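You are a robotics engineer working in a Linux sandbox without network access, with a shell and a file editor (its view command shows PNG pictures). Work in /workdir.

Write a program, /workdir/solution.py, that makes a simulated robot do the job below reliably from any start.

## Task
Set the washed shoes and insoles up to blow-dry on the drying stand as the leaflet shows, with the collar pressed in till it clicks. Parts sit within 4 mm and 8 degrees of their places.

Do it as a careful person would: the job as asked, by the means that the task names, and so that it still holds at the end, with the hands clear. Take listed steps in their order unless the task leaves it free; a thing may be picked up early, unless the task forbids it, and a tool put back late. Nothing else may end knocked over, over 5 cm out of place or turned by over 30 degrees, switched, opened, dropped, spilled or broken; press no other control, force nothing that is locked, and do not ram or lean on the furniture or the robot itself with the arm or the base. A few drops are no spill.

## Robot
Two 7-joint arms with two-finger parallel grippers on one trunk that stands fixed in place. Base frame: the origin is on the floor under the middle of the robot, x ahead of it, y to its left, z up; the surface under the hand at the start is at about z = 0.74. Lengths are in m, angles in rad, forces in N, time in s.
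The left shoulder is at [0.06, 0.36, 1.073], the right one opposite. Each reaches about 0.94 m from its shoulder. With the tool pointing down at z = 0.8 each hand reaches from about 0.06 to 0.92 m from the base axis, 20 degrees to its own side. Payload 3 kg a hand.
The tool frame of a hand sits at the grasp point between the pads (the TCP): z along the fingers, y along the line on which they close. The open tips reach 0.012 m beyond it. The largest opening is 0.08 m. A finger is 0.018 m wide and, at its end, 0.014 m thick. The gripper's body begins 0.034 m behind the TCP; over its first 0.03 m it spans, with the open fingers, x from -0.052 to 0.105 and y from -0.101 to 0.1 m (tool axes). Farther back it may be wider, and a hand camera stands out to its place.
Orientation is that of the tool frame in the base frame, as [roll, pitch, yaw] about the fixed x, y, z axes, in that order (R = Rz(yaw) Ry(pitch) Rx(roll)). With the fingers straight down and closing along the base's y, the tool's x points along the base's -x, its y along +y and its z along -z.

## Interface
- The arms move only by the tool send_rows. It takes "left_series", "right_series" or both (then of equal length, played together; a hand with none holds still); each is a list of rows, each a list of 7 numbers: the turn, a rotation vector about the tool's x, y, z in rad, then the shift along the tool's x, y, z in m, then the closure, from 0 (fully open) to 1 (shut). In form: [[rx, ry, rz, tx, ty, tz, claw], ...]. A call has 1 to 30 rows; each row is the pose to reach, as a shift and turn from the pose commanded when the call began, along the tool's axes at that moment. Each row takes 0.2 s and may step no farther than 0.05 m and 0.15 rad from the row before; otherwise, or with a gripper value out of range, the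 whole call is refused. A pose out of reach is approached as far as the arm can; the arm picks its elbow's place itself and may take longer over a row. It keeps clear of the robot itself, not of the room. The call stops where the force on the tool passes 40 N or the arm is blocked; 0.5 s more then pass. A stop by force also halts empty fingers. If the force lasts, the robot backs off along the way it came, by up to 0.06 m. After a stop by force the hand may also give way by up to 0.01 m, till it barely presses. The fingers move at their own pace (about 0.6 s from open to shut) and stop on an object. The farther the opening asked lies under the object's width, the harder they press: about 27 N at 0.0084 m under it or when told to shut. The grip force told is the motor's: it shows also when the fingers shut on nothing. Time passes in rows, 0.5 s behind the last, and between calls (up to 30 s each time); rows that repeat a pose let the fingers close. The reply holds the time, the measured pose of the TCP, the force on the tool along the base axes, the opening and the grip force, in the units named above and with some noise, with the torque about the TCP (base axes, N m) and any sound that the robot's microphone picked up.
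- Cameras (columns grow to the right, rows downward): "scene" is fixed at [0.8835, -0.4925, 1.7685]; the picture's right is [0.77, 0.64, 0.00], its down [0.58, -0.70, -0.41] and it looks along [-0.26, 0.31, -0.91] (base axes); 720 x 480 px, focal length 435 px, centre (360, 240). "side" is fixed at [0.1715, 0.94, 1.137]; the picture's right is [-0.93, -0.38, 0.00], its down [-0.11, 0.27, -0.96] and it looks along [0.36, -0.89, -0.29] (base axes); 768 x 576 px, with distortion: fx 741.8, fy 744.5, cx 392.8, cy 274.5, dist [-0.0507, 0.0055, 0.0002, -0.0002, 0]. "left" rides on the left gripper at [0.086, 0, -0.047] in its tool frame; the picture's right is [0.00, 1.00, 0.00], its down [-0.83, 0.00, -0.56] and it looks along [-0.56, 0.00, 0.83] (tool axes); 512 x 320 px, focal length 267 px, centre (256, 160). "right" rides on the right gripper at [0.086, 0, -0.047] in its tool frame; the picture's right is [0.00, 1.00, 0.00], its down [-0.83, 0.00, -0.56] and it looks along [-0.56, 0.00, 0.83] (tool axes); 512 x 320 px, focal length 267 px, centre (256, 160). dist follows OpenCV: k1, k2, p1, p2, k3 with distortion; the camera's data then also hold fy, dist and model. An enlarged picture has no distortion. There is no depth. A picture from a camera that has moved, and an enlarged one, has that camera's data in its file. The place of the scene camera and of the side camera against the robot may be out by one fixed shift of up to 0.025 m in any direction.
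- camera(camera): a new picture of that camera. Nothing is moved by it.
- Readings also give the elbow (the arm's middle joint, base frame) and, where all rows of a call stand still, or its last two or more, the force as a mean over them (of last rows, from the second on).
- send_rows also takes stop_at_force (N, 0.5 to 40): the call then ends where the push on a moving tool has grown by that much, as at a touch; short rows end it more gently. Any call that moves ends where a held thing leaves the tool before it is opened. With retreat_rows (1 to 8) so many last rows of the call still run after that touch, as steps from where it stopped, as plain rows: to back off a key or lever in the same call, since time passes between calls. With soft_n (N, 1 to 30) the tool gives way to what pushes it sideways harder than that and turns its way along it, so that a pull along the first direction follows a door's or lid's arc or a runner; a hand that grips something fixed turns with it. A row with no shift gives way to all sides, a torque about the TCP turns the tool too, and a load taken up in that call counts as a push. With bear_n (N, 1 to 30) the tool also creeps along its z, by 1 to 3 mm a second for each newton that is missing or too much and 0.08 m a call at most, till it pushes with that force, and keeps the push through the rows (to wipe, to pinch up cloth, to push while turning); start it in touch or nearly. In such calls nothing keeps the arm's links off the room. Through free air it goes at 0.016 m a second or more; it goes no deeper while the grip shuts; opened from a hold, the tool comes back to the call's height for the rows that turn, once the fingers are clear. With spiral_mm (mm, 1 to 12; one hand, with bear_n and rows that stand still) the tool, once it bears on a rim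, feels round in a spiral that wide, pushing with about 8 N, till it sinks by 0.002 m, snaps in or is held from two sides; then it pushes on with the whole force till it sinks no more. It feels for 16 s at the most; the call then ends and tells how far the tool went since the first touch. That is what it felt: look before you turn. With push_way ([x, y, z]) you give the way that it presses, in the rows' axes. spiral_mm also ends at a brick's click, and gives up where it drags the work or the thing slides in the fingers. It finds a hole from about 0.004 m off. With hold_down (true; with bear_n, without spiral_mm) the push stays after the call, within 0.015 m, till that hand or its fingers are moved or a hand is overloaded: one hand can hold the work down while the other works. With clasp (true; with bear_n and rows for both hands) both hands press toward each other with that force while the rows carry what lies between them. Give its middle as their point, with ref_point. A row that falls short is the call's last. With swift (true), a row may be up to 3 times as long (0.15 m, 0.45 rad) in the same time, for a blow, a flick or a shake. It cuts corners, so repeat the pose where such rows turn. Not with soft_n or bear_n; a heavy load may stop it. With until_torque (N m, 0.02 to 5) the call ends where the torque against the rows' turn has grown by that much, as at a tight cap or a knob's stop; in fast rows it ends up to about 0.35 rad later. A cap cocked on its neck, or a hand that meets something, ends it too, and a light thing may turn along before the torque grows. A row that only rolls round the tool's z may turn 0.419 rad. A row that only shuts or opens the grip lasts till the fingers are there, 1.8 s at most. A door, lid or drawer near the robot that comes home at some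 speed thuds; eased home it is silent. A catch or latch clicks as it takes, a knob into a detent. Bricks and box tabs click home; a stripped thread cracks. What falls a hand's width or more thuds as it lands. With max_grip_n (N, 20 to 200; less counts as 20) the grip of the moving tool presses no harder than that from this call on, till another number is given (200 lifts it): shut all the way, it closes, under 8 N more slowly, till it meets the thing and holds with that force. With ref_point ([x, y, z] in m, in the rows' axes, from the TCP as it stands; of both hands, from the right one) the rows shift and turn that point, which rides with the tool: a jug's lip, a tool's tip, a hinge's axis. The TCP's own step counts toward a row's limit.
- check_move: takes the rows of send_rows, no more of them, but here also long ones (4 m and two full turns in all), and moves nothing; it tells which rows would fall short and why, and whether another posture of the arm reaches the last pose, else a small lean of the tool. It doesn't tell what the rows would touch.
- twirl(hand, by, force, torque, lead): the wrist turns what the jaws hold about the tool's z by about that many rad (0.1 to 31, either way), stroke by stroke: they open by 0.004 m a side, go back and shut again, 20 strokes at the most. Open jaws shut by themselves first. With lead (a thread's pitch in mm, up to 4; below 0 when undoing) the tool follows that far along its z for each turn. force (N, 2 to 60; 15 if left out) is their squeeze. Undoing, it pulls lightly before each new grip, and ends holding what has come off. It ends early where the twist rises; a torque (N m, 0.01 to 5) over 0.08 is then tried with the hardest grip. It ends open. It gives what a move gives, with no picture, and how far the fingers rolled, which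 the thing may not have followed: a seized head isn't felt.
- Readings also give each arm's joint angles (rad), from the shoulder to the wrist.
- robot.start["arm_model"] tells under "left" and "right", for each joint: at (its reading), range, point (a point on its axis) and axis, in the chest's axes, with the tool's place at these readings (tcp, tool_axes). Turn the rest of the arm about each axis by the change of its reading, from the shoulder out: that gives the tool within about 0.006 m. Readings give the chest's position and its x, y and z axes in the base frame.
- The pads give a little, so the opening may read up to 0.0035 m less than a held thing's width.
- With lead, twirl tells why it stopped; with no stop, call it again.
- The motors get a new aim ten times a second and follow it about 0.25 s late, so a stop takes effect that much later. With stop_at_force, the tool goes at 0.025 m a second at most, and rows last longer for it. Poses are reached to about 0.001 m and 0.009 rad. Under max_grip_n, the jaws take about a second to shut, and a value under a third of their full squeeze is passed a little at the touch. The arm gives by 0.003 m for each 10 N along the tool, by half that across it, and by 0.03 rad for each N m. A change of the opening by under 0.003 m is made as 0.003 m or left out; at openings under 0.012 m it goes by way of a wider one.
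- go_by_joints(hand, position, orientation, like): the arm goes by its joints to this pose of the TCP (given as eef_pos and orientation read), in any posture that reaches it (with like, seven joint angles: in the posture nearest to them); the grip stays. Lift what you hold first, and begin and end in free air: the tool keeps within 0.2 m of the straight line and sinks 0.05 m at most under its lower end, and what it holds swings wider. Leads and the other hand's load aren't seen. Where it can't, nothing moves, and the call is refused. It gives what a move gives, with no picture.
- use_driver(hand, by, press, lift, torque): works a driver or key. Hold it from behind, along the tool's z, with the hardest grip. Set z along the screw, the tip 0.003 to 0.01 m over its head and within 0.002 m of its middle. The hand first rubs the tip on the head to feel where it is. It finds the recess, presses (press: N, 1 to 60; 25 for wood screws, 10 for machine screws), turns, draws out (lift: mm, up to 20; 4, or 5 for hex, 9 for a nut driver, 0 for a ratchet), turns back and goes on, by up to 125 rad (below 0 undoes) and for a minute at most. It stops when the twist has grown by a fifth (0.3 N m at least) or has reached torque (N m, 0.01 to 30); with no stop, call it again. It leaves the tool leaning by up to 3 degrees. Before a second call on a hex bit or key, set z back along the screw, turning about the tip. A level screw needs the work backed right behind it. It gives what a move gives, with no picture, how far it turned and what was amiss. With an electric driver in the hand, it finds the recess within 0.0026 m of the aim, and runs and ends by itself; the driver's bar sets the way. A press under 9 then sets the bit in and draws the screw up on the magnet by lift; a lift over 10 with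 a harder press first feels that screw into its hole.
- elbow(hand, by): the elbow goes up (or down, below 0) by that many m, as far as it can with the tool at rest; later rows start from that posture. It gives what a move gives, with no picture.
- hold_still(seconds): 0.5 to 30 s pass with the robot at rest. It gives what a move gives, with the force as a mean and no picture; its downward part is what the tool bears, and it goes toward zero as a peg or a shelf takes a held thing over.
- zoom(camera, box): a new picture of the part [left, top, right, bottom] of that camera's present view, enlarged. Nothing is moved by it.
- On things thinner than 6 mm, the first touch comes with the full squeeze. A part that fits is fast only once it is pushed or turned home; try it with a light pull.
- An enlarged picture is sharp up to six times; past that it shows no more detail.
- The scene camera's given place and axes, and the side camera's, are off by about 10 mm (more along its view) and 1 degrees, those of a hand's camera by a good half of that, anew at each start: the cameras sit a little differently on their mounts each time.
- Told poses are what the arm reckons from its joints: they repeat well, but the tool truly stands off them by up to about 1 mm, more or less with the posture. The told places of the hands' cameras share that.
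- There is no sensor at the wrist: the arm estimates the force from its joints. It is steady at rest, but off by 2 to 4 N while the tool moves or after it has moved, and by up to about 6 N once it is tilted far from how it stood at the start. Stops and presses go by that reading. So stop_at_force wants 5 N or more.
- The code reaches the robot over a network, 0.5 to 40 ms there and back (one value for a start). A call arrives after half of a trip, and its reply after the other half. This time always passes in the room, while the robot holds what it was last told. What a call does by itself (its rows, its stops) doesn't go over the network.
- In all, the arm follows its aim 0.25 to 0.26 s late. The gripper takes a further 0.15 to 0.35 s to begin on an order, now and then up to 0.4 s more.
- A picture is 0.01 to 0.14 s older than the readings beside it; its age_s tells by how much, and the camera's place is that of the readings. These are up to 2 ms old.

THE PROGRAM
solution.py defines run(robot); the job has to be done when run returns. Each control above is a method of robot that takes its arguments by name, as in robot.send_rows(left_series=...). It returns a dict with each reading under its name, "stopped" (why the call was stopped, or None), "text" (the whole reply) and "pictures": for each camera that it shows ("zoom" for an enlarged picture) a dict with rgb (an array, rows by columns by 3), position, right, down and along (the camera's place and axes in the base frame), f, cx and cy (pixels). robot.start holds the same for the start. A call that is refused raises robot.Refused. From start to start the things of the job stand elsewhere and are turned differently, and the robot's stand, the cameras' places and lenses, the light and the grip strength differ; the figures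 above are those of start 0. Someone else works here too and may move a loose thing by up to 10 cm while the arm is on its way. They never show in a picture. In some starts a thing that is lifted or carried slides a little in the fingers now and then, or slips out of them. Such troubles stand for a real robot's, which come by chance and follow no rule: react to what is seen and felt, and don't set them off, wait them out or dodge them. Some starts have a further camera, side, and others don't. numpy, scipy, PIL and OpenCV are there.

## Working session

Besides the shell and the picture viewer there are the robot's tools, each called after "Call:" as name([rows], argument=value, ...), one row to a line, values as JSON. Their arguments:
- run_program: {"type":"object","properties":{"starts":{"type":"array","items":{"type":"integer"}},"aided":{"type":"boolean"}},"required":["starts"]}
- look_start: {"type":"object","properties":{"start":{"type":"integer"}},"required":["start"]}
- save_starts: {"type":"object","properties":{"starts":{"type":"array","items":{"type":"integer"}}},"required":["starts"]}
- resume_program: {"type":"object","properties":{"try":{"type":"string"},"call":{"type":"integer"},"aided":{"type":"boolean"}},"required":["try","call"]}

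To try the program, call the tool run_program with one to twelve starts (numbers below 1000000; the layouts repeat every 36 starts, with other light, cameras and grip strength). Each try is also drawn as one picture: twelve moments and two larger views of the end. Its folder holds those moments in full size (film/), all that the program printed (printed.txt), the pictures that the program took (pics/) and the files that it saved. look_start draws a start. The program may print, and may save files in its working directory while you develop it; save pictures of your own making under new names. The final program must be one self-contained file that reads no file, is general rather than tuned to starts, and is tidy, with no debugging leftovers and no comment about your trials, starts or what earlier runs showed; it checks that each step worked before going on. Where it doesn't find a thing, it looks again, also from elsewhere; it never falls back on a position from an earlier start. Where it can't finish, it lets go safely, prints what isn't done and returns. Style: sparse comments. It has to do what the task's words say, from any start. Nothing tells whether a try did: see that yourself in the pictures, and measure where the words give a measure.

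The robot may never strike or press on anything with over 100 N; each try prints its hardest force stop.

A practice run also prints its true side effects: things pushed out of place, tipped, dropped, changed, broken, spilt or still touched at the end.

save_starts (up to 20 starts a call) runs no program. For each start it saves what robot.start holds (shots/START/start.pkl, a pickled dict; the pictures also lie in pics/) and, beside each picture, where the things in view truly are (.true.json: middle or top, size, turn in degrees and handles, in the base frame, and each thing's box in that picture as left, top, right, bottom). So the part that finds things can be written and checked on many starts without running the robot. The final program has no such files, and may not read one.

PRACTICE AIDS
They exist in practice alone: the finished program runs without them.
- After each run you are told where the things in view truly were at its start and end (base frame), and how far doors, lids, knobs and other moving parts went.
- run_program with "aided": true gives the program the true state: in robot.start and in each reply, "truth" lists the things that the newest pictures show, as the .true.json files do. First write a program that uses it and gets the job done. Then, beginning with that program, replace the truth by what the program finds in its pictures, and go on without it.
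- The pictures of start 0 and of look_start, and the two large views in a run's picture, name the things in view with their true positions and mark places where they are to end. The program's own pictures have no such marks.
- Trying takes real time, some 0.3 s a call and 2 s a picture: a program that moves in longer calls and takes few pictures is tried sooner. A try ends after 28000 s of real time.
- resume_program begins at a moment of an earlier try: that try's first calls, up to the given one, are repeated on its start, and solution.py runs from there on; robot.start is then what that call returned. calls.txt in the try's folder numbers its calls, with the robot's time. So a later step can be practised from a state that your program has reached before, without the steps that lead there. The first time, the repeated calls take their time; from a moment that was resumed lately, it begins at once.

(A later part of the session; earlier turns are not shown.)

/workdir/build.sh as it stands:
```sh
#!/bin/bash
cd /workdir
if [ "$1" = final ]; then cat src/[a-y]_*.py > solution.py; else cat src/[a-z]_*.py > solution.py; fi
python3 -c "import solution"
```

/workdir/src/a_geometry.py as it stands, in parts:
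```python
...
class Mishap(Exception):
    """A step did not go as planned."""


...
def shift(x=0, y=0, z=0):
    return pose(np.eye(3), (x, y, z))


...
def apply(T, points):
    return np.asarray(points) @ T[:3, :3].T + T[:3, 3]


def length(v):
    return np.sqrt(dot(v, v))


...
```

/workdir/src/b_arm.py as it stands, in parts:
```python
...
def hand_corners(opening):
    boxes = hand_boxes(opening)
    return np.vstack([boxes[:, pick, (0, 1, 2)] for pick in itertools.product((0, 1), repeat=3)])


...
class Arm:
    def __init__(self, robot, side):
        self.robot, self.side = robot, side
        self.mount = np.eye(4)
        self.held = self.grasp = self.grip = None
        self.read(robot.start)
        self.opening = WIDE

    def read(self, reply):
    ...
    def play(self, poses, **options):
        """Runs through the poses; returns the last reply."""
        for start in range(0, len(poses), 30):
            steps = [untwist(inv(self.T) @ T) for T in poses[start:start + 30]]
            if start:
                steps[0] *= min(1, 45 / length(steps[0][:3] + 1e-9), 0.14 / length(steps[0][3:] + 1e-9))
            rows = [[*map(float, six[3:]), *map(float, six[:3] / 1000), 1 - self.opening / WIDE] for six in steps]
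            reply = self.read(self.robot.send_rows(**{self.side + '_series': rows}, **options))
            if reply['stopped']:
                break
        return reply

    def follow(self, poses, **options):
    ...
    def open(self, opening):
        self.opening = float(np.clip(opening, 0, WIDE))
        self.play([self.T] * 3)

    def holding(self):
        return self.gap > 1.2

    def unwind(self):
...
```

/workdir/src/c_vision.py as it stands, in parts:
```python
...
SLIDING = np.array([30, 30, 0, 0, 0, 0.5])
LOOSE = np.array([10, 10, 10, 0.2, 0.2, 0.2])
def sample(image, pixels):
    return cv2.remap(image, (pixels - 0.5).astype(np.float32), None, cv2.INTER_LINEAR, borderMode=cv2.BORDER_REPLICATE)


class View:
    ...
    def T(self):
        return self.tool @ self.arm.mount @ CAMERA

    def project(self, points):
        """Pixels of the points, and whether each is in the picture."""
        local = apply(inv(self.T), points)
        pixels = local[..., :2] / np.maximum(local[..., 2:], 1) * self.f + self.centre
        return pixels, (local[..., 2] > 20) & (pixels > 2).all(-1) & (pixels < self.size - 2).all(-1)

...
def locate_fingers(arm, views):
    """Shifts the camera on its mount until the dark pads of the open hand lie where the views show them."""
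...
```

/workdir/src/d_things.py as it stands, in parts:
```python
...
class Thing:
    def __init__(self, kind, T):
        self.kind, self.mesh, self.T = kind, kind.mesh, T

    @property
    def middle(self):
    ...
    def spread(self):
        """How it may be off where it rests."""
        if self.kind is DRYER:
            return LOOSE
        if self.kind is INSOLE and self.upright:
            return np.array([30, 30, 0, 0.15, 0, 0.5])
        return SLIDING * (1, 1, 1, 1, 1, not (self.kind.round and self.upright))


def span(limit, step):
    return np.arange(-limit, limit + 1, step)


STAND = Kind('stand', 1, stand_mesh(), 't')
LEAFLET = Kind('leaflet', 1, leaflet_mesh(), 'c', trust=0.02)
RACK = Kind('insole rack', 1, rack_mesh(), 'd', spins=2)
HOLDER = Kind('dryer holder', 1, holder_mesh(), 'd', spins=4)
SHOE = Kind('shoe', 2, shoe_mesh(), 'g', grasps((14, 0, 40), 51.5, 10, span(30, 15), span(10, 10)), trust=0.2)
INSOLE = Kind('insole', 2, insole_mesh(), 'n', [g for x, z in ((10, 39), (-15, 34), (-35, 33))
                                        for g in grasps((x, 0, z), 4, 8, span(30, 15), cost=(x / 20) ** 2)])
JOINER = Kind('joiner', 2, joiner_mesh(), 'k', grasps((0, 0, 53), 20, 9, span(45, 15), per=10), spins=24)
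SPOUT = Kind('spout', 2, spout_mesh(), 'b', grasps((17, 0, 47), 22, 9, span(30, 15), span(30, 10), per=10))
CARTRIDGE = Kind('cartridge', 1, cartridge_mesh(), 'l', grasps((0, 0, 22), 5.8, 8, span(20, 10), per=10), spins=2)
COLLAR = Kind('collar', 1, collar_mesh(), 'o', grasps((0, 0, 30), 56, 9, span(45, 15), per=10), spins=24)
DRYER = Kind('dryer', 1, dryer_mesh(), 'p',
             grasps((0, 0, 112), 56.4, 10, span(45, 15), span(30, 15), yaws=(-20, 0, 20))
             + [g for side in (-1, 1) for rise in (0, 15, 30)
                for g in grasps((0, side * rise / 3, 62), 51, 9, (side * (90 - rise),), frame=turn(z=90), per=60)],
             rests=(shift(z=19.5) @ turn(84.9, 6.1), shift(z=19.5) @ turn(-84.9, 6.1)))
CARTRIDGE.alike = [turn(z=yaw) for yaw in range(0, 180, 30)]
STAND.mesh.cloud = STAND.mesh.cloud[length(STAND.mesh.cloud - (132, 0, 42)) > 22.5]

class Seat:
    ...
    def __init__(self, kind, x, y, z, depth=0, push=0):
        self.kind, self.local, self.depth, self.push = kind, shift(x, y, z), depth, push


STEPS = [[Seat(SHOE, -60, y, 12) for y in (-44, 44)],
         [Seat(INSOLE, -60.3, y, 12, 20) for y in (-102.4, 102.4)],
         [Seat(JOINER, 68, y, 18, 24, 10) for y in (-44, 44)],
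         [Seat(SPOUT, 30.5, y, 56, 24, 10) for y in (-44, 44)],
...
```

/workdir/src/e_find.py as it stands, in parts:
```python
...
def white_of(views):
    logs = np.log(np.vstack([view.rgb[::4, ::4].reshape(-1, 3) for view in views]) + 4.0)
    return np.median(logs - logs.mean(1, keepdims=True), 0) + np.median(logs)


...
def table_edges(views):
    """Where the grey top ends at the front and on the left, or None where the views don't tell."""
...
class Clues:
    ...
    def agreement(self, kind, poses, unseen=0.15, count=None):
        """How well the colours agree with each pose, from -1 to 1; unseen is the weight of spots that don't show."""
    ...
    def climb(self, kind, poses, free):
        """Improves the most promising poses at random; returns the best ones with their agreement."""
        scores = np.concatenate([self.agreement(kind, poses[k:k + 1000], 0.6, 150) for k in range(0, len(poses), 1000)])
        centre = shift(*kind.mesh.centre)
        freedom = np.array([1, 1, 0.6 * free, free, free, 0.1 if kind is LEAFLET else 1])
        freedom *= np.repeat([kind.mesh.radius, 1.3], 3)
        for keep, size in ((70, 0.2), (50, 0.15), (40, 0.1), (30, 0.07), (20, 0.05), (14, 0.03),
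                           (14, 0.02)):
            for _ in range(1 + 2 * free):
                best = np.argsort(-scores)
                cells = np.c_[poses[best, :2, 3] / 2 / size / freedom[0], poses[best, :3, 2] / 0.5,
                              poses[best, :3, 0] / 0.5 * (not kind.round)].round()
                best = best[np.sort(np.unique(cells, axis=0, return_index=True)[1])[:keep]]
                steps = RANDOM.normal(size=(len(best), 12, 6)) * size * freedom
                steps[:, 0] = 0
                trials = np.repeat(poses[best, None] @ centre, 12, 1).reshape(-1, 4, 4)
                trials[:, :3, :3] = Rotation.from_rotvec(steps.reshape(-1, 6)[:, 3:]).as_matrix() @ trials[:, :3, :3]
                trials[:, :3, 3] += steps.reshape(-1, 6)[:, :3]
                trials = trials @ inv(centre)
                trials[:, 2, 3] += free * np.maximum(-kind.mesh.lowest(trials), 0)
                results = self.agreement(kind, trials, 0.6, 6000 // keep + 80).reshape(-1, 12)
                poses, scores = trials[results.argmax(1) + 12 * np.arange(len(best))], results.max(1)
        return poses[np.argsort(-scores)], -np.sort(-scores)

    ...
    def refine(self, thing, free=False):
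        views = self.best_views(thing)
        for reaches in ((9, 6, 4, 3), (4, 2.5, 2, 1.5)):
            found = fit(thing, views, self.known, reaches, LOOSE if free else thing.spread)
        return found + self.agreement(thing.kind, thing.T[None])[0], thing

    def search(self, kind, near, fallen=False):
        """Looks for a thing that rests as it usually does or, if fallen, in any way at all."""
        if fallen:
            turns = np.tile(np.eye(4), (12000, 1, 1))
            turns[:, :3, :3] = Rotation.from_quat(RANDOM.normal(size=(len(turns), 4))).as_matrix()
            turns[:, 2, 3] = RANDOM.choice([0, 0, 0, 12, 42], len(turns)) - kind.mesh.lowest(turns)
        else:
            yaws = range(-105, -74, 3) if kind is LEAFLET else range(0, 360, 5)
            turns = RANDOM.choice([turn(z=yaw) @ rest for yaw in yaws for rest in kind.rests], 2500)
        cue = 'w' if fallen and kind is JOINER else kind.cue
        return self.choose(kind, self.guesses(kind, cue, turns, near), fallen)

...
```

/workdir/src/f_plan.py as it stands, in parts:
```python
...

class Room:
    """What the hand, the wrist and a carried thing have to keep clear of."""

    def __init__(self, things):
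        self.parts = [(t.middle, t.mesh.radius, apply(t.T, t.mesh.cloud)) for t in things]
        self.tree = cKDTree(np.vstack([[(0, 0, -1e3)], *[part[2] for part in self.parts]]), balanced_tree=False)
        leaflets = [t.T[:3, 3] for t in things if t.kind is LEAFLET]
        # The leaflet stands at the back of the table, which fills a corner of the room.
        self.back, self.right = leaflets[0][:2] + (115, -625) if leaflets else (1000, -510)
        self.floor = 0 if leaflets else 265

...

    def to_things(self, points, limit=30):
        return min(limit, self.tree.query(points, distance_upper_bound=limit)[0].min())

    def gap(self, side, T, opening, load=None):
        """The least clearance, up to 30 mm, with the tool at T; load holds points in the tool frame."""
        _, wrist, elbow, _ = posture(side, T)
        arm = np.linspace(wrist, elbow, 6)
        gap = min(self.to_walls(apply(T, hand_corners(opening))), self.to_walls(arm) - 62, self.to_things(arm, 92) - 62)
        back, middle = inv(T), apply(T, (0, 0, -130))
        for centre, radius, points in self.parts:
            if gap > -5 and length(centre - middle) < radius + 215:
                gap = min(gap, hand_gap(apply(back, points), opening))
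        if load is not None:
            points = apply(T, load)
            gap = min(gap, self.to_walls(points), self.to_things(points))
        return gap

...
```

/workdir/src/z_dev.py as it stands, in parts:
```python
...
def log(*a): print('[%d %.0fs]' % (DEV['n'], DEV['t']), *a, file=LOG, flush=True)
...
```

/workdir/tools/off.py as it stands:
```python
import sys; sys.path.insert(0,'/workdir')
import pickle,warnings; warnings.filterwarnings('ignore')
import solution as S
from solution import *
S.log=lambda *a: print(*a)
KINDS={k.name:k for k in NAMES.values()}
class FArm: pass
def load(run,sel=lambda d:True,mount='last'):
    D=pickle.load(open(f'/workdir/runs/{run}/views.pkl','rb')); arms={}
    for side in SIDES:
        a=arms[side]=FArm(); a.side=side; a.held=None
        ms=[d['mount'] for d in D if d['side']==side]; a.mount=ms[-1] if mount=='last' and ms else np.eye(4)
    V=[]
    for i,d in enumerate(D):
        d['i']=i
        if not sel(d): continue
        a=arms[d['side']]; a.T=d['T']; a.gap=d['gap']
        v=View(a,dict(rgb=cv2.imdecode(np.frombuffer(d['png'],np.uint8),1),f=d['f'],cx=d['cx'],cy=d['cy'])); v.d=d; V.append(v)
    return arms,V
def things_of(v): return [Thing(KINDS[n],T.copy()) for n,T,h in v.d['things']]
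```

View /workdir/tmp/a.png

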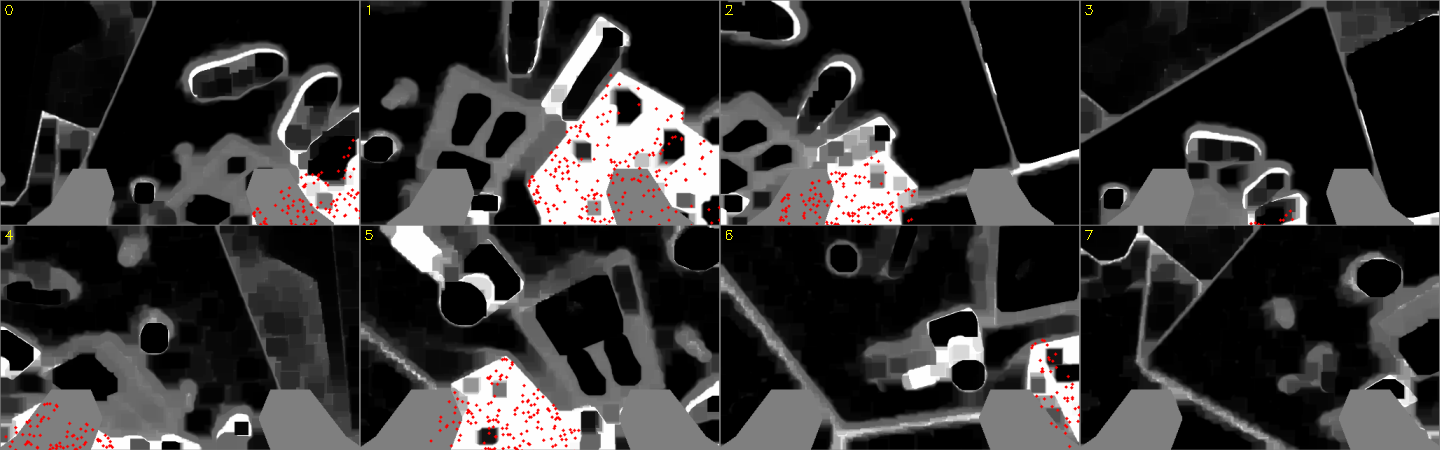

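```bash
cd /workdir && python3 - <<'E'
p='/workdir/src/d_things.py'; s=open(p).read()
s=s.replace("STAND.mesh.cloud = ","LEAFLET.alike = [shift(x, y) for x in span(20, 20) for y in span(16, 16)]\nSTAND.mesh.cloud = ")
open(p,'w').write(s)
p='/workdir/src/e_find.py'; s=open(p).read()
s=s.replace("0.1 if kind is LEAFLET else 1","float(kind is not LEAFLET)").replace("range(-105, -74, 3) if kind is LEAFLET","[-90] if kind is LEAFLET")
s=s.replace("""        return found + self.agreement(thing.kind, thing.T[None])[0], thing
""","""        if any(other.kind is thing.kind and length(other.middle - thing.middle) < 20 for other in self.known):
            return -1, thing
        return found + self.agreement(thing.kind, thing.T[None])[0], thing
""")
open(p,'w').write(s)
E
./build.sh; ./py tmp/det.py 015_start0 014_start8 015_start1 015_start2 | grep -v joiner
```

```text
015_start0 215.0 655.0
  EXTRA cartridge     0.74 col 0.03 [500.7  21. ] [562. 234.  11.] 0.7s
  ok    dryer         1.14 col 0.32 [6.7 4.2] [ 814. -380.   20.] 0.5s
11.851385831832886
014_start8 210.0 700.0
8.166802406311035
015_start1 215.0 605.0
  EXTRA collar        0.63 col 0.19 [229.3   0. ] [ 757. -271.   20.] 0.5s
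  ok    dryer         1.27 col 0.36 [ 7.1 12.5] [ 766. -453.   23.] 0.6s
10.442525386810303
015_start2 310.0 605.0
  EXTRA dryer holder  0.65 col 0.19 [500.6   9.4] [852. 212.  18.] 0.4s
  EXTRA cartridge     0.83 col 0.03 [678.  45.] [722. 217.  11.] 0.6s
  ok    dryer         1.43 col 0.57 [2.9 7. ] [ 848. -332.   76.] 0.8s
10.398319959640503
```

```bash
cd /workdir && grep -E "open|touch|bear|put:|spiral|rows" runs/014_start8/log.txt | sed -E 's/ q \[.*//; s/ +/ /g' | cut -c1-130 | sed -n 1,70p; grep -rh "left the tool" runs/*/log.txt runs/*/printed.txt runs/*/calls.txt | head -3 | cut -c1-400
```

```text
[32 62s] TAKE left shoe grasp [14. 0. 40. 10. 0. 0.] opening 71.5 tool [641.9 378.4 40. 10. -0. -92.4]
[42 79s] open left 0 -> gap 53.7 F [-1.3 -0.8 -0.3]
[56 92s] rows {'stop_at_force': 7} F [-1.8 1.4 -0.7] gap 0.0535 STOP stopped in row 2 (left hand): FORCE []
[56 92s] touch: left 3.0
[56 92s] put: left 3.0
[58 94s] open left 65.5 -> gap 65.6 F [-1.6 1.6 0.8]
[61 96s] TAKE left shoe grasp [ 14. 0. 40. -10.3 14.8 177.3] opening 71.5 tool [344.9 431. 40. -10.3 14.8 -36. ]
[71 111s] open left 0 -> gap 53.2 F [-1.2 0.6 0.1]
[85 124s] rows {'stop_at_force': 7} F [-1.5 0.4 -1.2] gap 0.0532 STOP stopped in row 3 (left hand): FORCE []
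[85 124s] touch: left 4.8
[85 124s] put: left 4.8
[87 125s] open left 65.2 -> gap 65.1 F [-1.3 0.4 0.1]
[90 128s] TAKE left insole grasp [-15. 0. 34. 0. 0. 0.] opening 20 tool [770.5 415. 44. 0. 0. -85.4]
[100 145s] open left 0 -> gap 3.5 F [-1.3 0.7 -0.9]
[114 161s] rows {'stop_at_force': 7} F [ 0.7 -0.4 -2.2] gap 0.0035 STOP stopped in row 9 (left hand): FORCE []
[114 161s] touch: left 0.8
[114 161s] put: left 0.8
[116 162s] open left 11 -> gap 11.3 F [ 0.8 0.2 -0.2]
[119 164s] TAKE left insole grasp [10. 0. 39. 0. 0. 0.] opening 20 tool [733. 387.1 49. 0. 0. -85.1]
[126 176s] open left 0 -> gap 3.5 F [ 0.7 -0.2 -0.3]
[140 191s] rows {'stop_at_force': 7} F [-0.8 0.1 0. ] gap 0.0035 STOP stopped in row 9 (left hand): FORCE []
[140 191s] touch: left -0.6
[140 191s] put: left -0.6
[142 192s] open left 11 -> gap 11.3 F [-0.7 0.8 0.2]
[145 194s] TAKE left joiner grasp [ 0. 0. 53. 0. 0. 0.] opening 38 tool [ 508. -110.5 53. 0. -0. -97. ]
[155 210s] open left 0 -> gap 18.9 F [-1.4 1.3 0.7]
[169 222s] rows {'stop_at_force': 7} F [-0.2 1.5 0.3] gap 0.0189 STOP stopped in row 9 (left hand): FORCE []
[169 222s] touch: left 1.5
[170 224s] rows {'bear_n': 10} F [-2.9 2.9 8.2] gap 0.0189 STOP []
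[170 224s] put: left 1.4
[172 226s] open left 30.9 -> gap 31.1 F [0.1 1.8 0.4]
[175 228s] TAKE left joiner grasp [ 0. 0. 53. 0. 0. 0.] opening 38 tool [ 402.2 -120.8 53. -0. 0. -107. ]
[185 241s] open left 0 -> gap 18.9 F [-0.8 0.1 -0.6]
[199 255s] rows {'stop_at_force': 7} F [-1.8 0.6 0.7] gap 0.0189 STOP stopped in row 9 (left hand): FORCE []
[199 255s] touch: left 1.8
[200 257s] rows {'bear_n': 10} F [-4.9 2.2 11.5] gap 0.0189 STOP []
[200 257s] put: left 1.7
[202 259s] open left 30.9 -> gap 31.1 F [-1.5 0.5 0.4]
[205 262s] TAKE left spout grasp [17. 0. 47. 0. 0. 0.] opening 40 tool [ 597. -117.5 47. 0. 0. -55.4]
[215 274s] open left 0 -> gap 20.5 F [-1.4 0.1 -0.4]
[229 288s] rows {'stop_at_force': 7} F [-1. 0.9 0.4] gap 0.0205 STOP stopped in row 3 (left hand): FORCE []
[230 306s] SPIRAL ['the left tool went since the first touch: [0.0024, 0.002, 0.0002]']
[230 306s] rows {'bear_n': 10, 'spiral_mm': 4} F [-1.5 -0.7 8.7] gap 0.0205 STOP []
[230 306s] touch: left 0.2
[231 309s] rows {'bear_n': 10} F [-1.5 -1.1 8.4] gap 0.0205 STOP []
[231 309s] put: left 0.2
[233 311s] open left 32.5 -> gap 32.4 F [-1.1 -0.3 1.1]
[236 313s] TAKE left spout grasp [ 17. 0. 47. 0. 0. -180.] opening 40 tool [ 466.9 -229.8 47. -0. 0. 169. ]
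[246 326s] open left 0 -> gap 20.5 F [1.1 0.9 0.1]
[261 345s] rows {'stop_at_force': 7} F [0.1 0.1 0. ] gap 0.0205 STOP stopped in row 9 (left hand): FORCE []
[261 345s] touch: left 1.7
[262 348s] rows {'bear_n': 10} F [-1.7 0.4 10.4] gap 0.0205 STOP []
[262 348s] put: left 1.3
[264 350s] open left 32.5 -> gap 32.4 F [-1. 0.5 0.2]
[268 357s] TAKE right cartridge grasp [ 0. 0. 22. 0. 0. 0.] opening 21.8 tool [ 559.5 -238.5 22. 0. -0. 56.6]
[278 372s] open right 0 -> gap 5.1 F [-0.9 0.1 1.5]
[292 388s] rows {'stop_at_force': 7} F [0.9 0. 0.9] gap 0.0051 STOP stopped in row 9 (right hand): FORCE []
[292 388s] touch: left 1.5
[292 388s] put: left 1.5
[294 389s] open right 12.8 -> gap 13.2 F [0.9 0. 0.8]
[297 391s] TAKE right collar grasp [ 0. 0. 30. 0. 0. 0.] opening 74 tool [ 672.6 -370.7 30. 0. 0. 50. ]
[307 407s] open right 0 -> gap 55.6 F [-0.1 -1. 1.3]
[321 422s] rows {'stop_at_force': 7} F [-2. -0.7 2.5] gap 0.0556 STOP stopped in row 4 (right hand): FORCE []
[321 422s] touch: left 2.0
[322 424s] rows {'bear_n': 25} F [-6.9 -8.7 23.7] gap 0.0556 STOP ['heard: snap']
[322 424s] put: left 0.9
[324 426s] open right 67.6 -> gap 67.5 F [-0.8 -0.7 1.5]
[327 428s] TAKE right dryer grasp [ 0. 0. 112. 0. 0. -180.] opening 76.4 tool [ 738.2 -155.9 121.7 -0.5 -2.7 78.2]
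[337 442s] open right 0 -> gap 55.4 F [-1.7 0.2 2.6]
[351 457s] rows {'stop_at_force': 7} F [-1.3 0. -0.9] gap 0.0554 STOP stopped in row 10 (right hand): FORCE []
[44 82s]   rows {} F [ 0.7 -1.   0.8] gap 0.0 STOP stopped in row 14 (left hand): the held thing left the tool; the commanded pose is now the measured one []
<run_path>.Mishap: the left arm did not get there: stopped in row 14 (left hand): the held thing left the tool; the commanded pose is now the measured one
```

```bash
cd /workdir && python3 - <<'E'
p='/workdir/src/b_arm.py'; s=open(p).read()
s=s.replace("""        self.mount = np.eye(4)
""","""        self.mount, self.white = np.eye(4), None
""")
s=s.replace("""            if reply['stopped']:
                break
        return reply
""","""            if self.held and (not self.grips(self.grasp) or 'left the tool' in (reply['stopped'] or '')):
                thing, self.held = self.held, None
                raise Mishap(f'the {thing.kind.name} slipped out of the fingers', thing)
            if reply['stopped']:
                break
        return reply
""")
s=s.replace("""    def holding(self):
        return self.gap > 1.2
""","""    def grips(self, grasp):
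        return self.gap > max(1.2, 0.7 * grasp.width - 2)
""")
open(p,'w').write(s)

p='/workdir/src/a_geometry.py'; s=open(p).read()
s=s.replace('''    """A step did not go as planned."""
''','''    """A step did not go as planned; it may name a thing whose place is in doubt."""

    def __init__(self, text, thing=None):
        super().__init__(text)
        self.thing = thing
''')
open(p,'w').write(s)

p='/workdir/src/d_things.py'; s=open(p).read()
s=s.replace("""        self.kind, self.mesh, self.T = kind, kind.mesh, T
""","""        self.kind, self.mesh, self.T = kind, kind.mesh, T
        self.base = None
""")
s=s.replace("""        if self.kind is DRYER:
            return LOOSE
        if self.kind is INSOLE and self.upright:
            return np.array([30, 30, 0, 0.15, 0, 0.5])
        return SLIDING * (1, 1, 1, 1, 1, not (self.kind.round and self.upright))
""","""        if self.kind is INSOLE and self.upright:
            return np.array([30, 30, 0, 0.15, 0, 0.5])
        if self.kind is DRYER or self.T[2, 2] < 0.9999:
            return LOOSE
        return SLIDING * (1, 1, 1, 1, 1, not self.kind.round)
""")
s=s.replace("""        self.kind, self.local, self.depth, self.push = kind, shift(x, y, z), depth, push
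""","""        self.kind, self.local, self.depth, self.push = kind, shift(x, y, z), depth, push
        self.tries = 0

    def misfit(self, thing):
        return self.kind.misfit(thing.T, thing.base.T @ self.local)
""") if False else s
s=s.replace("STAND.mesh.cloud = ","KINDS = (LEAFLET, STAND, HOLDER, RACK, SHOE, INSOLE, SPOUT, CARTRIDGE, COLLAR, DRYER, JOINER)\nSTAND.mesh.cloud = ")
open(p,'w').write(s)

p='/workdir/src/f_plan.py'; s=open(p).read()
a=s.index("    def __init__(self, things):"); b=s.index("    def to_things(")
s=s[:a]+'''    def __init__(self, things, table, idle=None):
        self.table = table
        self.parts = [(t.middle, t.mesh.radius, apply(t.T, t.mesh.cloud)) for t in things]
        self.tree = cKDTree(np.vstack([[(0, 0, -1e3)], *[part[2] for part in self.parts]]), balanced_tree=False)

    def to_walls(self, points):
        table = self.table
        return min(table.back - points[:, 0].max(), points[:, 1].min() - table.right, points[:, 2].min() - table.clear)

'''+s[b:]
s=s.replace("""        gap = min(self.to_walls(apply(T, hand_corners(opening))), self.to_walls(arm) - 62, self.to_things(arm, 92) - 62)
""","""        gap = min(self.to_walls(apply(T, hand_corners(opening))), self.to_walls(arm) - 62, self.to_things(arm, 92) - 62,
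                  elbow[1] - self.table.right - 105)
""")
s=s.replace("def __init__(self, things, table, idle=None):","def __init__(self, things, table):")
s=s.replace('''class Room:''','''class Table:
    """The table fills a corner of the room: walls stand at its back and on its right.

    Until its edges are measured the walls count as near, and all below the height `clear` counts as taken.
    """
    DEPTH, WIDTH = 800, 1280

    def __init__(self):
        self.front, self.back, self.right, self.left, self.clear = 200, 1000, -510, 780, 265

    def measure(self, views):
        front, left = table_edges(views)
        if front is not None:
            self.front, self.back = front, front + self.DEPTH
        if left is not None:
            self.right, self.left = left - self.WIDTH, left

    def holds(self, points, margin=25):
        x, y = points[..., 0], points[..., 1]
        return (abs(2 * x - self.front - self.back) < self.back - self.front - 2 * margin) & (
            abs(2 * y - self.right - self.left) < self.left - self.right - 2 * margin)


class Room:''')
open(p,'w').write(s)
E
cat > tmp/back.py <<'E'
from tools.off import *
for run in sys.argv[1:]:
    arms,V=load(run,lambda d:d['i']<9,'last'); ref=things_of(V[8]); V=V[:8]
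    for a in arms.values(): a.mount=np.eye(4); locate_fingers(a,V); a.white=white_of([v for v in V if v.arm is a])
    f,l=table_edges(V[:4]); L=[r for r in ref if r.kind is LEAFLET][0].T[:2,3]
    def prof(P):
        s=n=0
        for v in V:
            u,ok=v.project(P); ok&=(u[...,1]<225)|(abs(u[...,0]-256)<60)
            F=np.log(sample(v.rgb,u)+4.)-v.arm.white; s+=(ok*(F[...,0]-F[...,2])).sum(1); n+=ok.sum(1)
        return s/np.maximum(n,1)
    xs=np.arange(f+760,f+880,10.); print(run,f,l,L); print((100*prof(np.array([[(x,y,0) for y in np.r_[L[1]+300:l-50:8,l-1240:L[1]-300:8]] for x in xs]))).round())
    ys=np.arange(l-1230,l-1340,-10.); print((100*prof(np.array([[(x,y,0) for x in range(500,950,8)] for y in ys]))).round())
E
./build.sh; sed -i 's/^KINDS=.*/BYNAME={k.name:k for k in NAMES.values()}/; s/KINDS\[n\]/BYNAME[n]/' tools/off.py; ./py tmp/back.py 015_start0 014_start8 015_start1 015_start2
```

```text
015_start0 215.0 655.0 [894.  36.]
[1. 1. 1. 1. 2. 3. 2. 2. 4. 4. 5. 5.]
[-0. -0. -0. -0. -0.  1.  2.  2.  3.  3.  3.]
014_start8 210.0 700.0 [913.  64.]
[1. 1. 1. 1. 1. 0. 0. 1. 4. 6. 5. 5.]
[-1. -1. -1. -0. -1.  1.  2.  2.  3.  2.  2.]
015_start1 215.0 605.0 [917. -40.]
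[-0. -1. -0.  1.  0.  0.  0.  0.  3.  3.  3.  4.]
[-1. -1. -1. -1. -1. -0.  2.  2.  2.  2.  2.]
015_start2 310.0 605.0 [1005.   92.]
[1. 1. 1. 1. 1. 1. 1. 1. 3. 5. 5. 5.]
[ 0.  0.  0. -0. -0.  1.  2.  3.  3.  3.  3.]
```

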